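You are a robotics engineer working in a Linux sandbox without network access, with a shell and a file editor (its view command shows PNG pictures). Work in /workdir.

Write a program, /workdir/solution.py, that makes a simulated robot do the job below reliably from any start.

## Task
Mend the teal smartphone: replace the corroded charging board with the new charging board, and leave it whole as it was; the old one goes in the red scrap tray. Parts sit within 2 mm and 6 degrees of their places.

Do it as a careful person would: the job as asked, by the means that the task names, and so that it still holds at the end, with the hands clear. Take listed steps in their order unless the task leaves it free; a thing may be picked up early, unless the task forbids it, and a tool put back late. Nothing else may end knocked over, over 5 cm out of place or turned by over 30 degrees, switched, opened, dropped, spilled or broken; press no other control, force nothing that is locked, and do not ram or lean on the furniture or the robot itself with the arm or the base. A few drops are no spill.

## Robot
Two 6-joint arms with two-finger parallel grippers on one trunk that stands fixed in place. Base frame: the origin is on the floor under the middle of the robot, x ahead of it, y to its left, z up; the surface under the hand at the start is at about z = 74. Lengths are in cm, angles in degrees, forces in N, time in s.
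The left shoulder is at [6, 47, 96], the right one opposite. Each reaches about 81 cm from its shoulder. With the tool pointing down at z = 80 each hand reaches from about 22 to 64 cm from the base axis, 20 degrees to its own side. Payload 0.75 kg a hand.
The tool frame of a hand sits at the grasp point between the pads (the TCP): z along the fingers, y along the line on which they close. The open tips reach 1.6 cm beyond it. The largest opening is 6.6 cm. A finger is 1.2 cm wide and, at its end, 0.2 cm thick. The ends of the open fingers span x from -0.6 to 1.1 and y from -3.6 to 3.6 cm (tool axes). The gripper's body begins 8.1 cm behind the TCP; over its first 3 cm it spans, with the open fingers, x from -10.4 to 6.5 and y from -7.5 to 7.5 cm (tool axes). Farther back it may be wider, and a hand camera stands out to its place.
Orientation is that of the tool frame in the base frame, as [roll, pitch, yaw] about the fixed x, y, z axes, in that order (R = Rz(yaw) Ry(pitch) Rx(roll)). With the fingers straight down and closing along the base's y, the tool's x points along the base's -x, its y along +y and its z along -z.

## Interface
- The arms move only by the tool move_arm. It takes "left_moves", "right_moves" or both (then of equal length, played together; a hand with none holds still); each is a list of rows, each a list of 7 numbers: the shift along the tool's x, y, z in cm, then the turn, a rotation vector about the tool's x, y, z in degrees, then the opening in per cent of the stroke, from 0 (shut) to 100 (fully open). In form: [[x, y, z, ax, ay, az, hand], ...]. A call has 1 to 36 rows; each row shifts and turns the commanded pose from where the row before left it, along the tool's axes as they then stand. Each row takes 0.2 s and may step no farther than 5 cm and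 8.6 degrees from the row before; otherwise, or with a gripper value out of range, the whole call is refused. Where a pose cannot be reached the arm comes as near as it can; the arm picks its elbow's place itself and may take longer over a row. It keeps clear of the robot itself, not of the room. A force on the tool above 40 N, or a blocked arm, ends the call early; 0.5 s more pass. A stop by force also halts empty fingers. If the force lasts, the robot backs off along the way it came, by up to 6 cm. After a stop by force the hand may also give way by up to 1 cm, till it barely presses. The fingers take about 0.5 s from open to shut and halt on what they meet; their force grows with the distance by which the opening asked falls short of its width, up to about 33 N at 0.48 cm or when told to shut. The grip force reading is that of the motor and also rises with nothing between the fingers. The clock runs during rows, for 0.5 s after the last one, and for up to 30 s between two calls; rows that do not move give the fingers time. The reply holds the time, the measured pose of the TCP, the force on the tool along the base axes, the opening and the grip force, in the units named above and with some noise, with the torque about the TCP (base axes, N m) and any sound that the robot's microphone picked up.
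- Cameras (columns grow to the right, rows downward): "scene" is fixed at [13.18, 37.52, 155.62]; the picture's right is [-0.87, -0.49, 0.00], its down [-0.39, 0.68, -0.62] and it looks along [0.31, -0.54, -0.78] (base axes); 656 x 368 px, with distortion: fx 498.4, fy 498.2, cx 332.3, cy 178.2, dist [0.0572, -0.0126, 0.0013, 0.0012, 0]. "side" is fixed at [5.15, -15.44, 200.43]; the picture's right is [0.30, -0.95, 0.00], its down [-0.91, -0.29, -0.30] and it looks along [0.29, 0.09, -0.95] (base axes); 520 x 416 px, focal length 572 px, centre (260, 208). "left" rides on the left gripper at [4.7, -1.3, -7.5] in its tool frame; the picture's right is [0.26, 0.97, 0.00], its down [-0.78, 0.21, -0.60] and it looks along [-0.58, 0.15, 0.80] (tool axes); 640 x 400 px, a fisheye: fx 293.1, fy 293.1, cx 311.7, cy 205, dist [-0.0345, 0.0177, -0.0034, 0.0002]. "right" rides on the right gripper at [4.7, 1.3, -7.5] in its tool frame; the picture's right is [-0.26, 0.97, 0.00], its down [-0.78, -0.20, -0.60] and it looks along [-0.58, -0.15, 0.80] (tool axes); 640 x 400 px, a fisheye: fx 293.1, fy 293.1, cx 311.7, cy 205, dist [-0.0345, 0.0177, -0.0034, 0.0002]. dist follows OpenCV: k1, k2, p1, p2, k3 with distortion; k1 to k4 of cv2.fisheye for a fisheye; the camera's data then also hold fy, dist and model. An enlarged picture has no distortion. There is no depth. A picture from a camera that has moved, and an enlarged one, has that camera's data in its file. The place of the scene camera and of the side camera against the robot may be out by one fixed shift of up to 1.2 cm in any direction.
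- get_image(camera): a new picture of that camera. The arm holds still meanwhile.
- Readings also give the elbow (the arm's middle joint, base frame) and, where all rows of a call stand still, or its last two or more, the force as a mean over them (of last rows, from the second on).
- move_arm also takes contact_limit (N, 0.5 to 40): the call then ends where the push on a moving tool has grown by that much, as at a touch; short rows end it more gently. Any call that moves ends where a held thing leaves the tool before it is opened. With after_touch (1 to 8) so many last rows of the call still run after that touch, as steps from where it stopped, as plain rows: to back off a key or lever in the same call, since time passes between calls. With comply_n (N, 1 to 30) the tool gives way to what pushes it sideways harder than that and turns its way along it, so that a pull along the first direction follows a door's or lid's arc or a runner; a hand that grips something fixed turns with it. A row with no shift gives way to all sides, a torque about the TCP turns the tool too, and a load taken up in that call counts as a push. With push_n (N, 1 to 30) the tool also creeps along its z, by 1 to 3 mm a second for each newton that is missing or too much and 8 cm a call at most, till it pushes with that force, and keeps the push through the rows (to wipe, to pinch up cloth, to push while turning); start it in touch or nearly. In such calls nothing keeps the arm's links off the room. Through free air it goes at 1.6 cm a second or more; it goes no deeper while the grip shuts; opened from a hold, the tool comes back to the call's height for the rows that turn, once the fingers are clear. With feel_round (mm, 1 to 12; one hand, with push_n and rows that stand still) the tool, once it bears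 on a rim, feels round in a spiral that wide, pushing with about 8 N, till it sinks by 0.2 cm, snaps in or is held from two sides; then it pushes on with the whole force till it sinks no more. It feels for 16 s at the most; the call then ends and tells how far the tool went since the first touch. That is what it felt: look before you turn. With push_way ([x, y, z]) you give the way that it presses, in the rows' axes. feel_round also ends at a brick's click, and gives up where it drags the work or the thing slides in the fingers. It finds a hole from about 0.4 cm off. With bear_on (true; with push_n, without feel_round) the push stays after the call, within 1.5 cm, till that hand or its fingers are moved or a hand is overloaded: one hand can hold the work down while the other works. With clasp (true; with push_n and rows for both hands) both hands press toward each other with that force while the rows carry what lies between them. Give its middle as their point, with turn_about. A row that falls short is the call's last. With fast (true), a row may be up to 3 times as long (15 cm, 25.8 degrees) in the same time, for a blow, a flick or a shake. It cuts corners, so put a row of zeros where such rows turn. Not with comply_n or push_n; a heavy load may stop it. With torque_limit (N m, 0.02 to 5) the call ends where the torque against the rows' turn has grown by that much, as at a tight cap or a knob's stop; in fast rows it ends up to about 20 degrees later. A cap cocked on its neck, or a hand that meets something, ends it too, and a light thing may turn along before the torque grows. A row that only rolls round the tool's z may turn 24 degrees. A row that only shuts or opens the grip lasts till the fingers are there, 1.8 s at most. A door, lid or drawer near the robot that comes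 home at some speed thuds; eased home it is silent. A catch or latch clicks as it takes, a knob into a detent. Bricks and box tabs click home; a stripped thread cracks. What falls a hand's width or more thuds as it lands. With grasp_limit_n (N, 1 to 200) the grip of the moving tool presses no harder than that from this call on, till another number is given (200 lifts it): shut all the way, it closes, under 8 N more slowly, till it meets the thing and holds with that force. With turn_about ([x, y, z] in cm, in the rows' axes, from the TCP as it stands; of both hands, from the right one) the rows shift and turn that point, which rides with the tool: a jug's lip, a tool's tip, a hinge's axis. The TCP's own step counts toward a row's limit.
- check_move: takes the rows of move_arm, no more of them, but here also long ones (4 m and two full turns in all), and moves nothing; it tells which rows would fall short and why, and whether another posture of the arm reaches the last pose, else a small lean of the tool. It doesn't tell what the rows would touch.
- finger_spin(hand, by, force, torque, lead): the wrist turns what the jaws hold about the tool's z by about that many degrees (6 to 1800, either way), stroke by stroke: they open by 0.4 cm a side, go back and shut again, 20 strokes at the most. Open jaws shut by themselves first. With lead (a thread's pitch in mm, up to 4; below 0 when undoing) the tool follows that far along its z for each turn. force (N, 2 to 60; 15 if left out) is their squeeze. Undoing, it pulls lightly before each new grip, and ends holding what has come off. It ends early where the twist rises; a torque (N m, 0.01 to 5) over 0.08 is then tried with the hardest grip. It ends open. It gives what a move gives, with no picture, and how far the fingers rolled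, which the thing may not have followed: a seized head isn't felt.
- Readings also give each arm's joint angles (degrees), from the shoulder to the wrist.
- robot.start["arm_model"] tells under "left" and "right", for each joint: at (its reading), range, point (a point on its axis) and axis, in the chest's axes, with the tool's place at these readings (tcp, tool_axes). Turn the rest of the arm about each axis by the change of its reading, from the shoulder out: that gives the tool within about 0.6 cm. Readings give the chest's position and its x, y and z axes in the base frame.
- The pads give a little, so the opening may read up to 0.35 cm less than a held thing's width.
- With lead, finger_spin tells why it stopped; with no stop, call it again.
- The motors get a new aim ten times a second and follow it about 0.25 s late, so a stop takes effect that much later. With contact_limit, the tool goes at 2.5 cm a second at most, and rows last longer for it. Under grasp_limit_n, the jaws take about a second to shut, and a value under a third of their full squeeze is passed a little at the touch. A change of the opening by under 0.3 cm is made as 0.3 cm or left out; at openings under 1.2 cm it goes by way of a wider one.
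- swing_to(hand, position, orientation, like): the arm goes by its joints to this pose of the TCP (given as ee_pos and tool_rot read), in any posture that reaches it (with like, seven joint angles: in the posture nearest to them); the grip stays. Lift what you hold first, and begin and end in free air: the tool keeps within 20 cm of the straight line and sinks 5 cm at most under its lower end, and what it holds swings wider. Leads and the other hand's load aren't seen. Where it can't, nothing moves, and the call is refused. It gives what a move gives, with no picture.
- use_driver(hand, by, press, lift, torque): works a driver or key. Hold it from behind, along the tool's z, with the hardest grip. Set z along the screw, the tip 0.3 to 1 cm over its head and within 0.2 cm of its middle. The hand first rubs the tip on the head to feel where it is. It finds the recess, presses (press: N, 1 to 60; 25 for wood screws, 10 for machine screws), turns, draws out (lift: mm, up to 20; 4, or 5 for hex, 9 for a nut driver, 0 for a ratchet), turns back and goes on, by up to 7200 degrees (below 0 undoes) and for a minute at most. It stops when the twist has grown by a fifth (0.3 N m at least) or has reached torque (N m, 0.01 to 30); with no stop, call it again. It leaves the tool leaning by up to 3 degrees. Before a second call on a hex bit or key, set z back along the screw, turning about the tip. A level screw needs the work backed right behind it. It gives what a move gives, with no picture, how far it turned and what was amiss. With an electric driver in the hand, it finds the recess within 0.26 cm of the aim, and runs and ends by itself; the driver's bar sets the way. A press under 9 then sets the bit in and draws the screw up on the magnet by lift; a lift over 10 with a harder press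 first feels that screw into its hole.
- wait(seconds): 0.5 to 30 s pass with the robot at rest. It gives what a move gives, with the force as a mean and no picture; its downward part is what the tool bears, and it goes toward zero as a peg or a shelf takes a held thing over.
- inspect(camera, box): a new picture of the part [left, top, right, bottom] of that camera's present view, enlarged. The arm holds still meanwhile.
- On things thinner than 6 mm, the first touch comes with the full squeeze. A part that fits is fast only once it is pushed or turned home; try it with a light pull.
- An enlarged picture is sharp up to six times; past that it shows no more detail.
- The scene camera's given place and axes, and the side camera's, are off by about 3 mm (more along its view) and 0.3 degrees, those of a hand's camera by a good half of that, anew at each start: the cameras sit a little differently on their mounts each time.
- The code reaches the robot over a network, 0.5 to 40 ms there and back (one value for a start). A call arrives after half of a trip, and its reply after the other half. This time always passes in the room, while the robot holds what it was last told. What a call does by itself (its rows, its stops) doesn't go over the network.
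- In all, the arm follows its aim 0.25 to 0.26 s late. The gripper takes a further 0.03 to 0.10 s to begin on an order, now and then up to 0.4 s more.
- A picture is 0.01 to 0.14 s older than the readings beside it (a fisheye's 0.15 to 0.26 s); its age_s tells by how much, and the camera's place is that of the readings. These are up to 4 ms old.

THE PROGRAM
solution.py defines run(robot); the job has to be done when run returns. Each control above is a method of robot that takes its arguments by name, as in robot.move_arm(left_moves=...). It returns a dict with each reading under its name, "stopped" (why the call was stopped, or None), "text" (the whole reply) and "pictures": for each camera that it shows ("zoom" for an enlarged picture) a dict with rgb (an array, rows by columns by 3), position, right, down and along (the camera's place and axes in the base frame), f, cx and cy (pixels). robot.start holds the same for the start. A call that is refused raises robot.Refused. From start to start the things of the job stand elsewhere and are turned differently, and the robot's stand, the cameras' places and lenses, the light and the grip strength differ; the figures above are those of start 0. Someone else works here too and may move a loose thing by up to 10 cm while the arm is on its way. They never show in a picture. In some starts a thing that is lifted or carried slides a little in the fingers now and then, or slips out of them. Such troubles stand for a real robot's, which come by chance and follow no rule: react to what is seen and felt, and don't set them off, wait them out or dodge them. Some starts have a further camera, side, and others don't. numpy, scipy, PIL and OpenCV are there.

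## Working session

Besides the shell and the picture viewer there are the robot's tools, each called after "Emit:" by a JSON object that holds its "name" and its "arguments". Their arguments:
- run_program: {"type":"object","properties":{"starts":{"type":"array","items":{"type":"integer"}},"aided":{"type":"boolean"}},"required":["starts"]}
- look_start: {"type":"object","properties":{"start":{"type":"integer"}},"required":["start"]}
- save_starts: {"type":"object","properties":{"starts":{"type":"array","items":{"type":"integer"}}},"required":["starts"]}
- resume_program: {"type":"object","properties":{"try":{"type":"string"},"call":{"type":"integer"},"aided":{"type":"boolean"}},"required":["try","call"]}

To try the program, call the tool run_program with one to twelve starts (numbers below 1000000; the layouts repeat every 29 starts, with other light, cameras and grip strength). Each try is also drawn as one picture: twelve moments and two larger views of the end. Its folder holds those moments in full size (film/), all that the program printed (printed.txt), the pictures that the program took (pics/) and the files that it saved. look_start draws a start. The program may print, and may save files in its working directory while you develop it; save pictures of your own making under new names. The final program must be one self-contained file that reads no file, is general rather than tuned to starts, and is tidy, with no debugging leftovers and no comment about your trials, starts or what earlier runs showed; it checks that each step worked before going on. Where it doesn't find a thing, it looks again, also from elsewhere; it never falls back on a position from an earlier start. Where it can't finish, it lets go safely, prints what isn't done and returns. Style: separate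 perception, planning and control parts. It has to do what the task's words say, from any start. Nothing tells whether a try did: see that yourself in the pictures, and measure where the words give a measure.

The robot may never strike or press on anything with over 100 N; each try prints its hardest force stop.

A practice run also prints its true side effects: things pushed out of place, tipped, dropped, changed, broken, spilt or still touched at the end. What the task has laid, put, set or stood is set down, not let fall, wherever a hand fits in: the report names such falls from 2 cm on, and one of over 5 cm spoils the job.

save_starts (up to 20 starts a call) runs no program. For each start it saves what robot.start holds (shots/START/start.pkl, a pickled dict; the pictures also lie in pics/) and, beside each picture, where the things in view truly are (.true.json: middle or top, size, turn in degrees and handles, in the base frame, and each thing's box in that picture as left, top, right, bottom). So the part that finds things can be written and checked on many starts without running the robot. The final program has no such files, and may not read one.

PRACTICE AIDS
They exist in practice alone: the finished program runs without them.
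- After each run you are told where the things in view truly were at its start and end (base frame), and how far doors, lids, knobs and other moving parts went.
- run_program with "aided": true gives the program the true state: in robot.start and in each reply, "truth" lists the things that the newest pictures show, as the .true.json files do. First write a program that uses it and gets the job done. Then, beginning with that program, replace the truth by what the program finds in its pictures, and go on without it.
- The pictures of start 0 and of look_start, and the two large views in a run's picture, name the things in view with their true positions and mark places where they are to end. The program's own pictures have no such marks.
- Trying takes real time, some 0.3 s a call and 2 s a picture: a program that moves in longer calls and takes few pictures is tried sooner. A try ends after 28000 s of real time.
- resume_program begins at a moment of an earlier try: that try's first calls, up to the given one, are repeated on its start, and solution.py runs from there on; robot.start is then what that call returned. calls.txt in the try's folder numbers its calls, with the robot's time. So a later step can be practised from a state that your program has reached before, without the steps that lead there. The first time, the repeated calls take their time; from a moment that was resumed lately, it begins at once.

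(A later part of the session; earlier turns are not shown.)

```bash
cd /workdir; cat > tools/mont.py <<'E'
import sys,cv2,glob,numpy as np,os
def mont(fs,out='view/a.png',cols=3,w=640,h=400,label=True):
    ims=[]
    for f in fs:
        i=cv2.imread(f) if isinstance(f,str) else f
        s=min(w/i.shape[1],h/i.shape[0]); i=cv2.resize(i,None,fx=s,fy=s,interpolation=cv2.INTER_AREA if s<1 else cv2.INTER_CUBIC)
        o=np.zeros((h,w,3),np.uint8); o[:i.shape[0],:i.shape[1]]=i[:h,:w]
        if label and isinstance(f,str): cv2.putText(o,os.path.basename(f)[:-4],(3,14),0,0.5,(0,255,255),1)
        ims.append(o)
    while len(ims)%cols: ims.append(np.zeros_like(ims[0]))
    cv2.imwrite(out,np.vstack([np.hstack(ims[i:i+cols]) for i in range(0,len(ims),cols)]))
if __name__=='__main__':
    cols=int(sys.argv[1]); fs=[]
    for a in sys.argv[2:]: fs+=sorted(glob.glob(a))
    mont(fs,cols=cols)
E
d=$(ls -d runs/* | tail -1); cut -c1-130 $d/printed.txt | awk 'NR<32'; python3 tools/mont.py 3 $(ls $d/pics/*.png | grep -v 000_)
```

```text
right t 2.1 cmd [ 44.  -14.5  95. ] err [-0.08 -0.67  0.14] rerr [-0.659  0.198  0.062] F [-12.3, -11.7, -1.4] gap 6.59 0.0 None
right t 3.5 cmd [ 48.8 -14.5  85. ] err [ 0.1  -0.36  0.12] rerr [-0.4   -0.6   -0.002] F [-19.3, -14.2, -1.0] gap 6.59 0.0 None
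right t 4.4 cmd [ 48.8 -14.5  80. ] err [ 0.4  -0.07  0.8 ] rerr [-0.001 -0.7   -0.1  ] F [5.6, 3.4, 4.6] gap 6.59 0.1 None
right t 6.1 cmd [ 48.8 -14.5  80. ] err [ 0.38 -0.09  0.68] rerr [-0.001 -0.7   -0.1  ] F [3.4, 2.7, 4.7] gap 1.98 0.1 None
right t 7.7 cmd [ 48.8 -14.5  80. ] err [ 0.35 -0.1   0.63] rerr [-0.001 -0.7   -0.1  ] F [2.3, 0.6, 4.7] gap 0.0 25.9 None
right t 8.4 cmd [ 48.8 -14.5  80. ] err [ 0.35 -0.13  0.6 ] rerr [-0.001 -0.7   -0.1  ] F [3.3, 1.5, 3.1] gap 0.0 25.9 None
right t 9.1 cmd [ 48.8 -14.5  80. ] err [ 0.34 -0.14  0.58] rerr [-0.101 -0.6   -0.101] F [2.2, 1.1, 4.6] gap 0.0 25.3 None
right t 9.8 cmd [ 48.8 -14.5  80. ] err [ 0.33 -0.14  0.56] rerr [-0.101 -0.6   -0.101] F [1.5, 0.5, 3.5] gap 0.0 25.5 None
right t 10.5 cmd [ 48.9 -14.5  80. ] err [ 0.12 -0.15  0.34] rerr [-0.2   -0.4   -0.101] F [-17.4, -12.7, 1.1] gap 0.0 26.0 None
right t 11.2 cmd [ 49.  -14.5  80. ] err [ 0.06 -0.15  0.24] rerr [-0.3   -0.3   -0.101] F [-20.4, -15.3, 1.8] gap 0.0 25.7 None
right t 11.9 cmd [ 49.1 -14.5  80. ] err [ 0.03 -0.09  0.29] rerr [-0.3   -0.3   -0.101] F [-19.4, -15.1, 1.8] gap 0.0 25.4 None
right t 12.6 cmd [ 49.2 -14.5  80. ] err [ 0.02 -0.03  0.31] rerr [-0.3   -0.3   -0.101] F [-20.0, -15.0, 1.8] gap 0.0 25.9 None
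right t 13.3 cmd [ 49.3 -14.5  80. ] err [0.01 0.03 0.23] rerr [-0.3   -0.3   -0.101] F [-20.0, -15.0, 1.1] gap 0.0 25.8 None
right t 14.0 cmd [ 49.4 -14.5  80. ] err [-0.04  0.07  0.25] rerr [-0.3   -0.3   -0.101] F [-19.6, -13.8, 1.8] gap 0.0 25.8 None
right t 14.7 cmd [ 49.5 -14.5  80. ] err [-0.08  0.02  0.28] rerr [-0.3   -0.3   -0.101] F [-20.8, -14.9, 1.3] gap 0.0 25.8 None
right t 15.4 cmd [ 49.6 -14.5  80. ] err [-0.   -0.01  0.21] rerr [-0.3   -0.3   -0.101] F [-20.1, -15.5, 1.1] gap 0.0 25.4 None
right t 16.1 cmd [ 49.7 -14.5  80. ] err [ 0.11 -0.04  0.24] rerr [-0.301 -0.399 -0.201] F [-20.5, -14.9, 1.2] gap 0.0 25.2 None
right t 16.8 cmd [ 49.8 -14.5  80. ] err [ 0.02 -0.04  0.19] rerr [-0.301 -0.299 -0.201] F [-19.3, -14.0, 2.2] gap 0.0 25.8 None
right t 17.5 cmd [ 49.7 -14.5  80. ] err [ 0.13 -0.04  0.19] rerr [-0.301 -0.299 -0.201] F [-4.9, -3.1, 2.7] gap 0.0 26.4 None
right t 18.2 cmd [ 49.6 -14.5  80. ] err [ 0.21 -0.03  0.18] rerr [-0.301 -0.299 -0.201] F [-4.3, -2.0, 2.8] gap 0.0 26.0 None
right t 18.9 cmd [ 49.5 -14.5  80. ] err [ 0.31 -0.03  0.17] rerr [-0.301 -0.299 -0.201] F [4.1, 2.1, 3.1] gap 0.0 25.8 None
right t 19.6 cmd [ 49.4 -14.5  80. ] err [ 0.19 -0.2  -0.16] rerr [-0.5    0.001 -0.2  ] F [11.0, 7.5, 1.5] gap 0.0 26.0 None
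right t 20.3 cmd [ 49.3 -14.5  80. ] err [ 0.24 -0.25 -0.31] rerr [-0.6    0.101 -0.099] F [11.6, 8.4, 1.8] gap 0.0 25.8 None
right t 21.0 cmd [ 49.2 -14.5  80. ] err [ 0.15 -0.29 -0.48] rerr [-0.7    0.201 -0.099] F [13.2, 9.7, 0.0] gap 0.0 25.7 None
right t 21.7 cmd [ 49.1 -14.5  80. ] err [ 0.03 -0.32 -0.74] rerr [-0.9    0.501 -0.096] F [15.4, 11.2, -1.0] gap 0.0 26.0 None
right t 22.4 cmd [ 49.  -14.5  80. ] err [-0.1  -0.24 -0.92] rerr [-0.999  0.601 -0.095] F [16.8, 11.8, -1.0] gap 0.0 25.8 None
right t 23.1 cmd [ 48.9 -14.5  80. ] err [-0.02 -0.25 -0.93] rerr [-0.999  0.601 -0.095] F [16.4, 12.2, -2.3] gap 0.0 25.7 None
right t 23.8 cmd [ 48.8 -14.5  80. ] err [-0.01 -0.27 -1.02] rerr [-1.099  0.701 -0.093] F [15.3, 11.4, -3.2] gap 0.0 25.8 None
right t 24.6 cmd [ 48.8 -14.4  80. ] err [-0.07 -0.32 -1.03] rerr [-1.099  0.701 -0.093] F [14.8, 10.7, -3.9] gap 0.0 25.8 None
right t 25.3 cmd [ 48.8 -14.3  80. ] err [-0.1  -0.37 -1.02] rerr [-1.099  0.701 -0.093] F [2.5, 1.3, -4.0] gap 0.0 26.1 None
right t 26.0 cmd [ 48.8 -14.2  80. ] err [-0.13 -0.41 -0.99] rerr [-1.099  0.701 -0.093] F [2.9, 1.5, -3.8] gap 0.0 26.0 None
```

View /workdir/view/a.png

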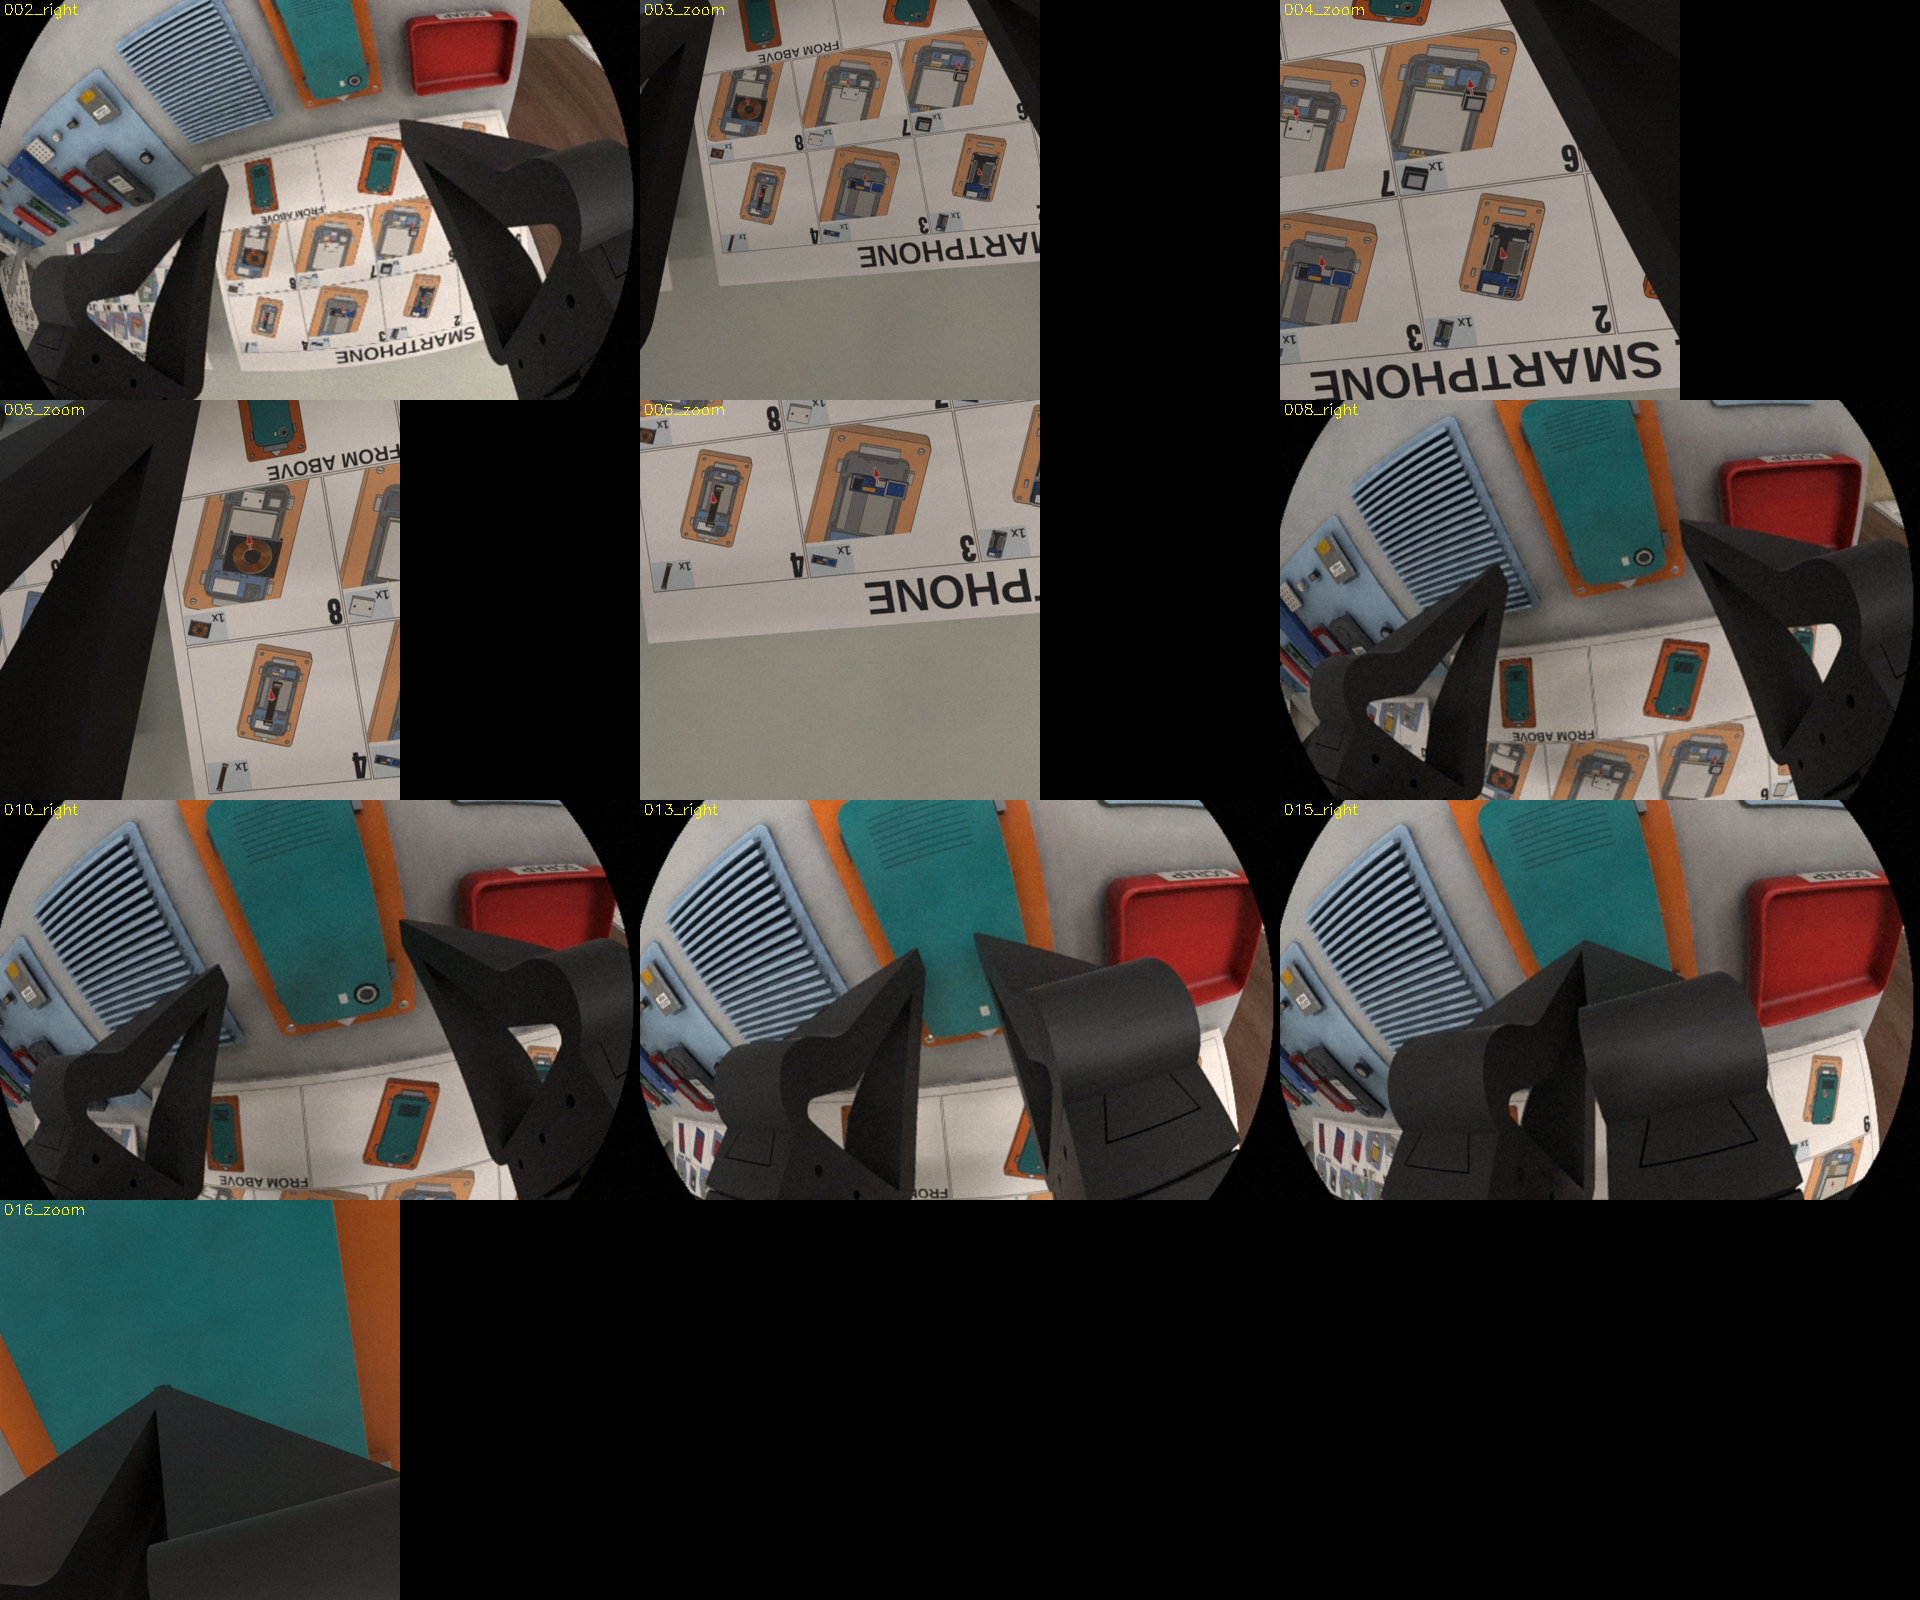

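```bash
cd /workdir; cat > tools/lib1.py <<'E'
import numpy as np, cv2, json, time, pickle
from scipy.spatial.transform import Rotation as Rot
np.set_printoptions(precision=3,suppress=True,linewidth=200)
def rpy(r): return Rot.from_euler('xyz',r,degrees=True).as_matrix()
def rv(v): return Rot.from_rotvec(v,degrees=True).as_matrix()
def logR(R): return Rot.from_matrix(R).as_rotvec(degrees=True)
def down(yaw=0,pitch=0,roll=0):
    return rv([0,0,yaw])@rv([0,pitch,0])@rv([roll,0,0])@np.diag([-1.,1,-1])
J6=[0,1,3,4,5,6]
class Kin:
    def __init__(s,start,side):
        m=start['arm_model'][side]
        s.at=np.array(m['at'])[J6]; s.pt=np.array(m['point'])[J6]+[0,0,96.]; s.ax=np.array(m['axis'])[J6]
        s.ax/=np.linalg.norm(s.ax,axis=1)[:,None]
        s.p0=np.array(m['tcp'])+[0,0,96.]; s.R0=Rot.from_matrix(np.array(m['tool_axes']).T).as_matrix()
    def fk(s,q,jac=False):
        R=np.eye(3);t=np.zeros(3);A=[];P=[]
        for i in range(6):
            A.append(R@s.ax[i]);P.append(R@s.pt[i]+t)
            Ri=rv(s.ax[i]*(q[i]-s.at[i])); t=t+R@(s.pt[i]-Ri@s.pt[i]); R=R@Ri
        p=R@s.p0+t; Rt=R@s.R0
        if not jac: return p,Rt
        J=np.array([np.r_[np.cross(a,p-o)*np.pi/180,a] for a,o in zip(A,P)]).T
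        return p,Rt,J
    def ik(s,p,R,q):
        q=np.array(q,float)
        for i in range(60):
            pc,Rc,J=s.fk(q,True); e=np.r_[p-pc,logR(R@Rc.T)]
            d=np.linalg.solve(J.T@J+1e-6*np.eye(6),J.T@e); d*=min(1,15/max(abs(d).max(),1e-9)); q+=d
            if abs(d).max()<1e-5: break
        return q
class Log:
    def __init__(s,robot): s.r=robot; s.log=[]; s.start=robot.start; s.Refused=robot.Refused
    def __getattr__(s,n):
        def f(**k):
            r=getattr(s.r,n)(**k); s.log.append((n,k,{a:b for a,b in r.items() if a!='pictures'})); return r
        return f
    def note(s,**k): s.log.append(('note',k,None))
    def save(s): pickle.dump(({a:b for a,b in s.start.items() if a!='pictures'},s.log),open('log.pkl','wb'))
class Arm:
    def __init__(s,robot,side):
        s.r=robot; s.side=side; s.last=robot.start; s.k=Kin(robot.start,side)
        s.p=np.array(robot.start[side+'_ee_pos']); s.R=rpy(robot.start[side+'_tool_rot']); s.g=100
    def pos(s): return np.array(s.last[s.side+'_ee_pos'])
    def rot(s): return rpy(s.last[s.side+'_tool_rot'])
    def q(s): return np.array(s.last[s.side+'_joint angles'])[J6]
    def rows(s,p,R,g,step=3,ang=7,hold=0):
        p=np.array(p,float); w=logR(s.R.T@R)
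        n=int(max(1,np.ceil(np.linalg.norm(p-s.p)/step),np.ceil(np.linalg.norm(w)/ang)))
        rows=[];d=(p-s.p)/n;Rc=s.R
        for i in range(n):
            rows.append([*map(float,Rc.T@d),*map(float,w/n),g]); Rc=Rc@rv(w/n)
        rows+=[[0,0,0,0,0,0,g]]*hold
        return rows
    def go(s,p=None,R=None,g=None,step=3,ang=7,hold=0,show=True,**kw):
        p=s.p if p is None else np.array(p,float); R=s.R if R is None else R; g=s.g if g is None else g
        rows=s.rows(p,R,g,step,ang,hold)
        for k in range(0,len(rows),36):
            s.last=s.r.move_arm(**{s.side+'_moves':rows[k:k+36]},**kw)
        s.p,s.R,s.g=p,R,g
        if show: s.show()
        return s.last
    def show(s):
        l=s.last;a=s.side
        print(a,'t',l['time_s'],'cmd',s.p,'err',s.pos()-s.p,'rerr',logR(s.rot()@s.R.T),'F',l[a+'_force'],'gap',l[a+'_finger_gap'],l[a+'_grip_force'],l['stopped'])
E
cat tools/lib1.py > solution.py; cat >> solution.py <<'E'
def run(robot):
    robot=Log(robot)
    R=Arm(robot,'right')
    R.go([46,-12.5,84],down(0))
    q0=R.k.ik(R.p,R.R,R.q())
    for j in range(6):
        seq=np.r_[np.arange(1,13),np.arange(11,-13,-1),np.arange(-11,1)]*0.2
        for d in seq:
            q=q0.copy(); q[j]+=d
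            p,Rt=R.k.fk(q)
            R.go(p,Rt,show=False)
            robot.note(j=j,qc=q)
    for i in range(6):
        R.last=robot.wait(seconds=5); robot.note(j=6,qc=q)
    robot.save()
E
```

```text
(no output)
```

Emit:
{"name": "run_program", "arguments": {"starts": [8]}}

```text
start 8: the program ran to its end; ended at 240 s after 295 calls; force stops 0; side effects: none; picture: runs/006_start8/film.png
truly, at the start (base frame, cm): new charging board middle [43.0, -2.0, 75.3], turned -90.0 degrees; smartphone frame middle [48.8, -14.5, 76.0], turned -90.0 degrees; teal back cover middle [48.8, -14.5, 76.3], turned -90.0 degrees; scrap top [53.5, -0.5, 74.4], turned -90.0 degrees; display module middle [45.5, -41.2, 75.3], turned -90.0 degrees; round loudspeaker middle [56.0, -41.2, 75.4], turned -90.0 degrees; earpiece capsule middle [45.5, -47.3, 75.3], turned -90.0 degrees; white torch lamp middle [45.5, -52.0, 75.4], turned -90.0 degrees; grey chassis middle [58.0, -49.0, 75.7], turned -90.0 degrees; rubber keypad middle [45.5, -58.0, 75.4], turned -90.0 degrees; front housing middle [58.0, -58.0, 75.6], turned -90.0 degrees; smartphone leaflet middle [72.3, -15.0, 87.3], turned -93.0 degrees; red scrap tray middle [53.5, -0.5, 75.1], turned -90.0 degrees
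truly, at the end (base frame, cm): new charging board middle [43.0, -2.0, 75.3], turned -90.0 degrees; smartphone frame middle [48.8, -14.5, 76.0], turned -90.0 degrees; teal back cover middle [48.8, -14.5, 76.3], turned -90.0 degrees; scrap top [53.5, -0.5, 74.4], turned -90.0 degrees; red scrap tray middle [53.5, -0.5, 75.1], turned -90.0 degrees; smartphone leaflet middle [72.3, -15.0, 87.3], turned -93.0 degrees; display module middle [45.5, -41.2, 75.3], turned -90.0 degrees; round loudspeaker middle [56.0, -41.2, 75.4], turned -90.0 degrees; earpiece capsule middle [45.5, -47.3, 75.3], turned -90.0 degrees; grey chassis middle [58.0, -49.0, 75.7], turned -90.0 degrees; white torch lamp middle [45.5, -52.0, 75.4], turned -90.0 degrees
right t 2.8 cmd [ 46.  -12.5  84. ] err [ 0.13 -0.54  0.16] rerr [-0.5    0.3    0.001] F [-16.3, -13.2, 1.8] gap 6.59 0.0 None
```

```bash
cd /workdir; cat > tools/plot.py <<'E'
import numpy as np,cv2
COL=[(255,0,0),(0,150,0),(0,0,255),(200,150,0),(200,0,200),(0,150,200),(0,0,0),(120,120,120)]
def plot(series,title='',w=600,h=330,dots=True,line=True):
    im=np.full((h,w,3),255,np.uint8)
    X=np.concatenate([np.asarray(s[0],float) for s in series]);Y=np.concatenate([np.asarray(s[1],float) for s in series])
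    x0,x1,y0,y1=np.nanmin(X),np.nanmax(X),np.nanmin(Y),np.nanmax(Y)
    if x1==x0:x1+=1
    if y1==y0:y1+=1
    fx=lambda x:50+(x-x0)/(x1-x0)*(w-60); fy=lambda y:h-22-(y-y0)/(y1-y0)*(h-44)
    def ticks(a,b):
        s=10**np.floor(np.log10((b-a)/4)); s*=min([k for k in(1,2,5,10) if (b-a)/(s*k)<=9]); return np.arange(np.ceil(a/s)*s,b+1e-9,s)
    for t in ticks(x0,x1): cv2.line(im,(int(fx(t)),20),(int(fx(t)),h-22),(225,225,225)); cv2.putText(im,f'{t:.4g}' if abs(t)>1e-9 else '0',(int(fx(t))-10,h-6),0,0.38,(0,0,0))
    for t in ticks(y0,y1): cv2.line(im,(50,int(fy(t))),(w-10,int(fy(t))),(225,225,225)); cv2.putText(im,f'{t:.4g}' if abs(t)>1e-9 else '0',(2,int(fy(t))+4),0,0.38,(0,0,0))
    for i,s in enumerate(series):
        P=np.c_[fx(np.asarray(s[0],float)),fy(np.asarray(s[1],float))]; P=P[np.isfinite(P).all(1)].astype(np.int32)
        if line: cv2.polylines(im,[P],False,COL[i%8],1,cv2.LINE_AA)
        if dots:
            for p in P: cv2.circle(im,tuple(map(int,p)),2,COL[i%8],-1)
    cv2.putText(im,title,(55,14),0,0.45,(0,0,0))
    return im
def grid(ims,cols,out='view/a.png'):
    ims=list(ims)
    while len(ims)%cols: ims.append(np.full_like(ims[0],255))
    cv2.imwrite(out,np.vstack([np.hstack(ims[i:i+cols]) for i in range(0,len(ims),cols)]))
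E
cat > /tmp/a.py <<'E'
import sys,glob; sys.path.insert(0,'tools')
from lib1 import *; from plot import *
d=sorted(glob.glob('runs/*'))[-1]
st,log=pickle.load(open(d+'/log.pkl','rb'))
k=Kin(st,'right')
rec=[]
for i,(n,a,r) in enumerate(log):
    if n=='note':
        r=log[i-1][2]; q=np.array(r['right_joint angles'])[J6]
        p,R,J=k.fk(q,True)
        J=J.copy(); J[:3]*=180/np.pi/100
        tau=J.T@np.r_[r['right_force'],r['right_ft_torque']]
        rec.append((a['j'],a['qc'],q,tau,np.array(r['right_ee_pos'])-p,r['time_s']))
print(np.array([r[4] for r in rec]).mean(0),np.array([r[4] for r in rec]).std(0))
qc=np.array([r[1] for r in rec]);q=np.array([r[2] for r in rec]);tau=np.array([r[3] for r in rec]);jj=np.array([r[0] for r in rec])
ims=[]
for j in range(6):
    m=jj==j
    ims.append(plot([(qc[m,j]-qc[-1,j],q[m,j]-qc[-1,j])],f'j{j} q vs cmd',w=500,h=260))
    ims.append(plot([(np.arange(len(q)),q[:,j]-qc[:,j])],f'j{j} err vs n',w=500,h=260))
    ims.append(plot([(q[:,j]-qc[:,j],tau[:,j])],f'j{j} tau vs err',w=500,h=260,line=False))
grid(ims,3)
E
python3 /tmp/a.py
```

```text
[ 0.002 -0.001  0.003] [0.025 0.029 0.032]
```

View /workdir/view/a.png

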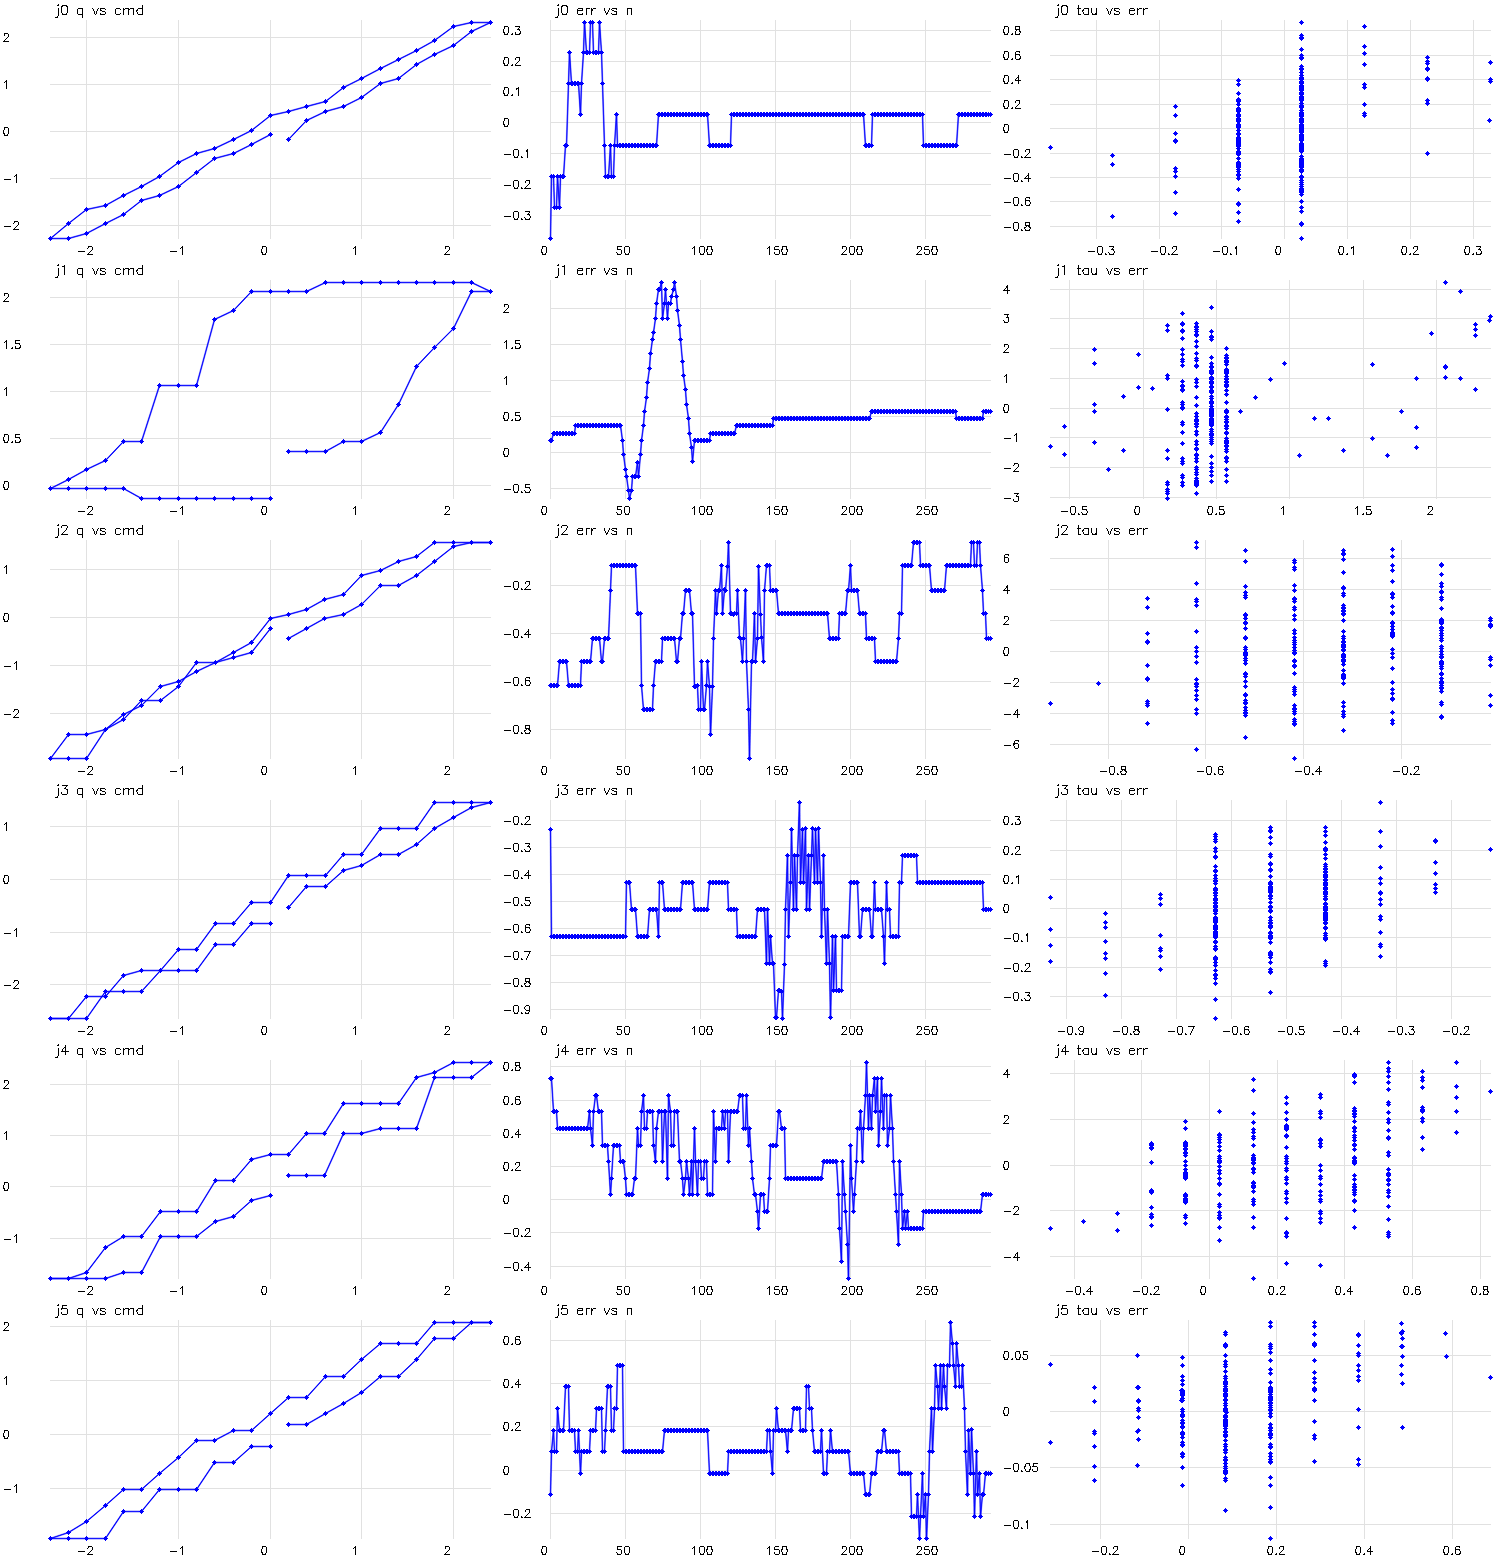

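```bash
cd /workdir; cat >> tools/lib1.py <<'E'
def project(pic,P):
    X=(np.atleast_2d(P)-pic['position'])@np.array([pic['right'],pic['down'],pic['along']]).T
    if pic.get('model')=='fisheye':
        r=np.hypot(X[:,0],X[:,1])+1e-12; th=np.arctan2(r,X[:,2]); k=pic['dist']
        d=th*(1+k[0]*th**2+k[1]*th**4+k[2]*th**6+k[3]*th**8); u=X[:,:2]*(d/r)[:,None]
    else:
        u=X[:,:2]/X[:,2:]
        if pic.get('model')=='radial':
            k=pic['dist'];r2=(u**2).sum(1);x,y=u.T;c=1+k[0]*r2+k[1]*r2**2+k[4]*r2**3
            u=np.c_[x*c+2*k[2]*x*y+k[3]*(r2+2*x*x),y*c+k[2]*(r2+2*y*y)+2*k[3]*x*y]
    return u*[pic['f'],pic.get('fy',pic['f'])]+[pic['cx'],pic['cy']]
def zoom_at(robot,cam,pic,P,half):
    u=project(pic,P)[0]; H,W=pic['rgb'].shape[:2]
    x=np.clip(u[0],half,W-half);y=np.clip(u[1],half,H-half)
    return robot.inspect(camera=cam,box=[int(x-half),int(y-half),int(x+half),int(y+half)])
E
cat tools/lib1.py > solution.py; cat >> solution.py <<'E'
def run(robot):
    robot=Log(robot)
    R=Arm(robot,'right')
    c=np.array([48.8,-14.5,76])
    for p,Rt in (([47,-14.5,88],down(0,0)),([46,-14.5,88],down(0,15)),([44,-14.5,86],down(0,-15)),([47,-16,85],down(60,0)),([47,-14.5,85],down(-60,0))):
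        R.go(p,Rt,hold=3)
        pic=robot.get_image(camera='right')['pictures']['right']
        zoom_at(robot,'right',pic,c,130)
        zoom_at(robot,'right',pic,c+[-5.5,0,0],80)
        zoom_at(robot,'right',pic,c+[5.5,0,0],70)
    R.go([40,-30,95],down(0))
    pic=robot.get_image(camera='side')['pictures']['side']
    for P,h in ((c,45),(c+[0,-14,-1],50),(c+[-5.8,12.5,-1],35),(c+[0,0,0],130)): zoom_at(robot,'side',pic,P,h)
    robot.save()
E
```

```text
(no output)
```

Emit:
{"name": "run_program", "arguments": {"starts": [8], "aided": true}}

```text
start 8: the program ran to its end; ended at 17 s after 31 calls; force stops 0; side effects: none; picture: runs/007_start8/film.png
truly, at the start (base frame, cm): new charging board middle [43.0, -2.0, 75.3], turned -90.0 degrees; smartphone frame middle [48.8, -14.5, 76.0], turned -90.0 degrees; teal back cover middle [48.8, -14.5, 76.3], turned -90.0 degrees; scrap top [53.5, -0.5, 74.4], turned -90.0 degrees; display module middle [45.5, -41.2, 75.3], turned -90.0 degrees; round loudspeaker middle [56.0, -41.2, 75.4], turned -90.0 degrees; earpiece capsule middle [45.5, -47.3, 75.3], turned -90.0 degrees; white torch lamp middle [45.5, -52.0, 75.4], turned -90.0 degrees; grey chassis middle [58.0, -49.0, 75.7], turned -90.0 degrees; rubber keypad middle [45.5, -58.0, 75.4], turned -90.0 degrees; front housing middle [58.0, -58.0, 75.6], turned -90.0 degrees; smartphone leaflet middle [72.3, -15.0, 87.3], turned -93.0 degrees; red scrap tray middle [53.5, -0.5, 75.1], turned -90.0 degrees
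truly, at the end (base frame, cm): new charging board middle [43.0, -2.0, 75.3], turned -90.0 degrees; smartphone frame middle [48.8, -14.5, 76.0], turned -90.0 degrees; teal back cover middle [48.8, -14.5, 76.3], turned -90.0 degrees; scrap top [53.5, -0.5, 74.4], turned -90.0 degrees; display module middle [45.5, -41.2, 75.3], turned -90.0 degrees; earpiece capsule middle [45.5, -47.3, 75.3], turned -90.0 degrees; round loudspeaker middle [56.0, -41.2, 75.4], turned -90.0 degrees; white torch lamp middle [45.5, -52.0, 75.4], turned -90.0 degrees; grey chassis middle [58.0, -49.0, 75.7], turned -90.0 degrees; rubber keypad middle [45.5, -58.0, 75.4], turned -90.0 degrees; smartphone leaflet middle [72.3, -15.0, 87.3], turned -93.0 degrees; red scrap tray middle [53.5, -0.5, 75.1], turned -90.0 degrees; front housing middle [58.0, -58.0, 75.6], turned -90.0 degrees
right t 3.0 cmd [ 47.  -14.5  88. ] err [ 0.4  -0.29  0.24] rerr [-0.1 -0.4 -0.1] F [-18.1, -15.5, -1.8] gap 6.59 0.1 None
right t 4.7 cmd [ 46.  -14.5  88. ] err [ 0.24 -0.17  0.09] rerr [-0.387 -0.4    0.102] F [-23.8, -17.2, -1.9] gap 6.59 0.0 None
right t 6.9 cmd [ 44.  -14.5  86. ] err [ 0.08 -0.34 -1.2 ] rerr [-1.55   0.696 -0.105] F [14.8, 14.1, -3.0] gap 6.59 0.0 None
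right t 9.9 cmd [ 47. -16.  85.] err [-0.02 -0.15  0.27] rerr [-0.177 -0.706 -0.001] F [-16.7, -13.5, -0.2] gap 6.59 0.1 None
right t 14.7 cmd [ 47.  -14.5  85. ] err [ 0.15 -0.34  0.24] rerr [-0.32  -0.646  0.002] F [-15.4, -13.2, -0.2] gap 6.59 0.1 None
right t 17.1 cmd [ 40. -30.  95.] err [ 0.28  0.15 -0.6 ] rerr [-0.499  0.301 -0.199] F [13.5, 7.8, -1.0] gap 6.59 0.1 None
```

```bash
cd /workdir; d=$(ls -d runs/* | tail -1); python3 - <<E
import sys,glob; sys.path.insert(0,'tools')
from mont import mont
fs=[f for f in sorted(glob.glob('$d/pics/*zoom.png'))]
mont(fs,cols=5,w=400,h=400)
E
```

```text
(no output)
```

View /workdir/view/a.png

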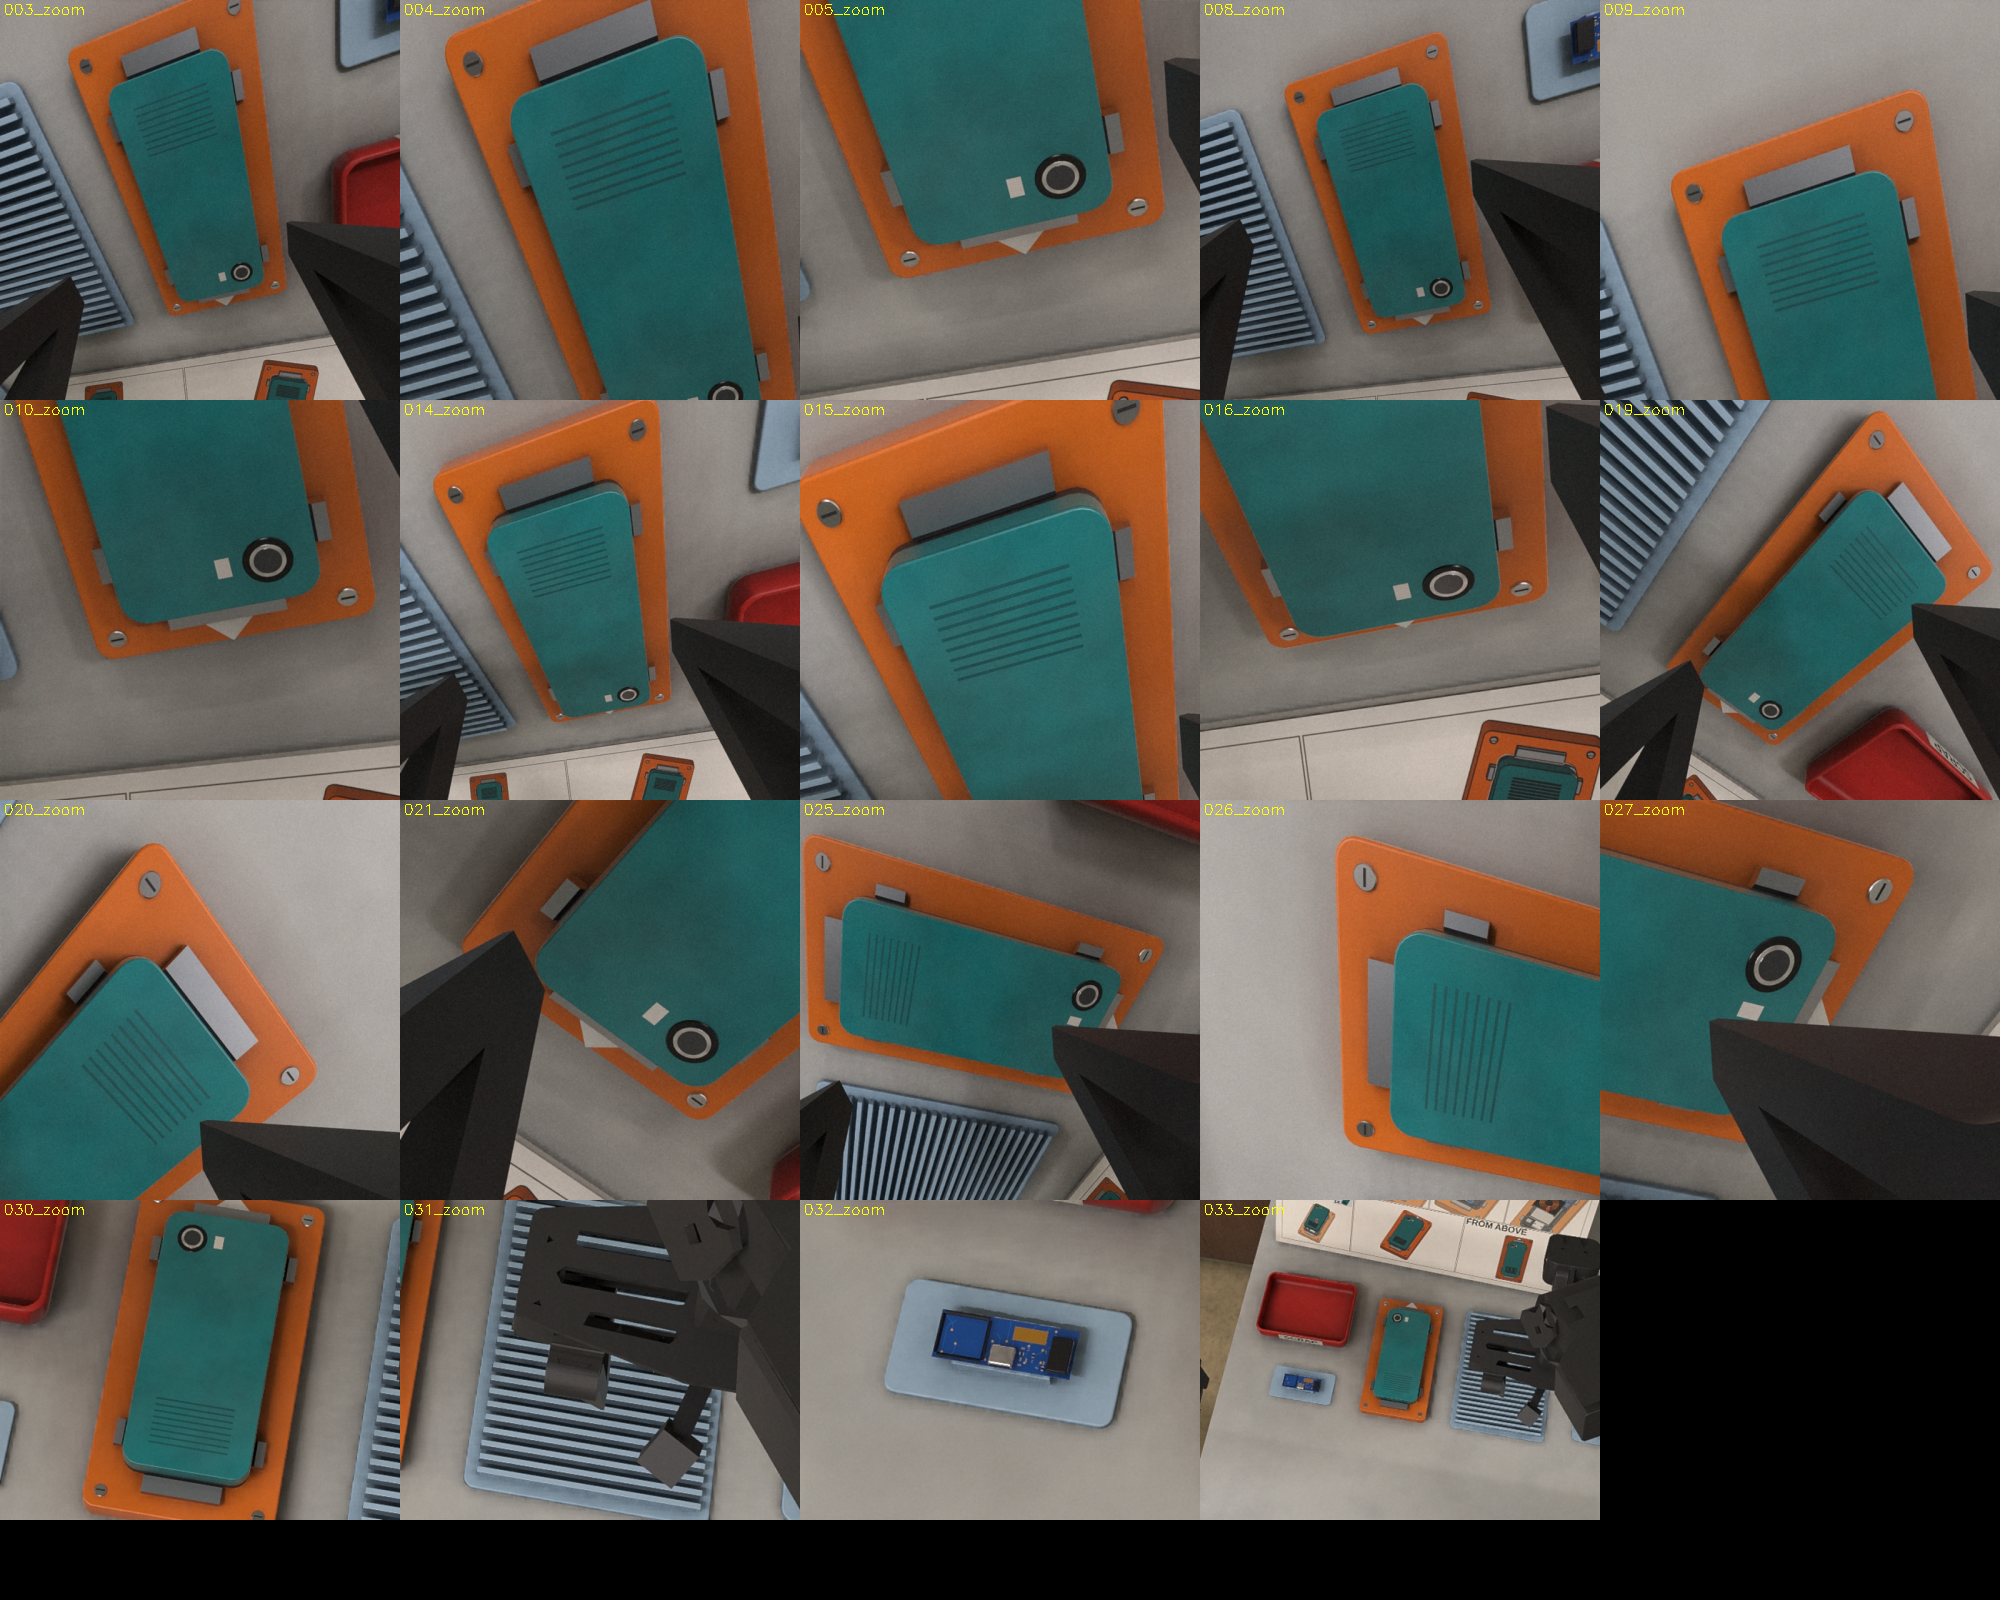

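```bash
cd /workdir; cat > tools/util.py <<'E'
import sys,glob,json,os; sys.path.insert(0,'/workdir/tools')
import numpy as np,cv2,pickle
from lib1 import project,rv,logR,rpy
from mont import mont
np.set_printoptions(precision=3,suppress=True,linewidth=200)
def load(f):
    d=json.load(open(f[:-4]+'.json')); d={k:(np.array(v) if isinstance(v,list) else v) for k,v in d.items()}
    d['rgb']=cv2.imread(f)[...,::-1].copy(); d['file']=f; return d
def last(): return sorted(glob.glob('/workdir/runs/*'))[-1]
def rect(pic,c,z,xr,yr,s=60,grid=1.0,gain=1.0,T=None):
    """top view; x (phone long axis) to the right, y up"""
    xs=np.arange(xr[0],xr[1],1/s);ys=np.arange(yr[1],yr[0],-1/s)
    X,Y=np.meshgrid(xs,ys);P=np.c_[X.ravel()+c[0],Y.ravel()+c[1],np.full(X.size,z)]
    if T is not None: P=P@T[:3,:3].T+T[:3,3]
    u=project(pic,P).astype(np.float32).reshape(*X.shape,2)
    im=cv2.remap(pic['rgb'],u[...,0],u[...,1],cv2.INTER_CUBIC)[...,::-1].copy()
    if gain!=1: im=(255*(im/255.)**(1/gain)).astype(np.uint8)
    if grid:
        o=im.copy()
        for x in np.arange(np.ceil(xr[0]/grid)*grid,xr[1],grid):
            k=int(round((x-xr[0])*s)); cv2.line(o,(k,0),(k,im.shape[0]),(0,255,255),1)
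        for y in np.arange(np.ceil(yr[0]/grid)*grid,yr[1],grid):
            k=int(round((yr[1]-y)*s)); cv2.line(o,(0,k),(im.shape[1],k),(0,255,255),1)
        im=cv2.addWeighted(im,0.75,o,0.25,0)
        for x in np.arange(np.ceil(xr[0]/grid)*grid,xr[1],grid): cv2.putText(im,f'{x:.3g}' if abs(x)>1e-6 else '0',(int(round((x-xr[0])*s))+1,10),0,0.38,(0,255,255))
        for y in np.arange(np.ceil(yr[0]/grid)*grid,yr[1],grid): cv2.putText(im,f'{y:.3g}' if abs(y)>1e-6 else '0',(0,int(round((yr[1]-y)*s))-2),0,0.38,(0,255,255))
    return im
E
cat > /tmp/a.py <<'E'
import sys; sys.path.insert(0,'tools')
from util import *
d='runs/007_start8/pics/'
a=load(d+'008_zoom.png')
# four screws
u=np.array([[99,97],[232,51],[278,305],[171,324]],float)
K=np.array([[a['f'],0,a['cx']],[0,a['f'],a['cy']],[0,0,1]])
best=[]
for ratio in np.arange(1.8,2.4,0.02):
    P=np.array([[-ratio,-1,0],[-ratio,1,0],[ratio,1,0],[ratio,-1,0]])*3.5
    ok,r,t=cv2.solvePnP(P,u,K,None,flags=cv2.SOLVEPNP_IPPE)
    r,t=cv2.solvePnPRefineLM(P,u,K,None,r,t)
    e=np.abs(cv2.projectPoints(P,r,t,K,None)[0][:,0]-u).max(); best.append((e,ratio,r,t))
e,ratio,r,t=min(best,key=lambda x:x[0]); print(e,ratio)
R=cv2.Rodrigues(r)[0]; print('read',a['position'],a['along'])
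a['position']=(-R.T@t).ravel(); a['right'],a['down'],a['along']=R; print(a['position'],a['along'])
cv2.imwrite('view/a.png',np.vstack([rect(a,[0,0],0,(-9.5,9.5),(-5,5),50),rect(a,[0,0],1.4,(-9.5,9.5),(-5,5),50)]))
E
python3 /tmp/a.py
```

```text
3.990449812223119 1.8
read [ 43.48 -13.45  96.47] [ 0.357 -0.157 -0.921]
[-2.457  9.346 32.565] [ 0.447 -0.251 -0.859]
```

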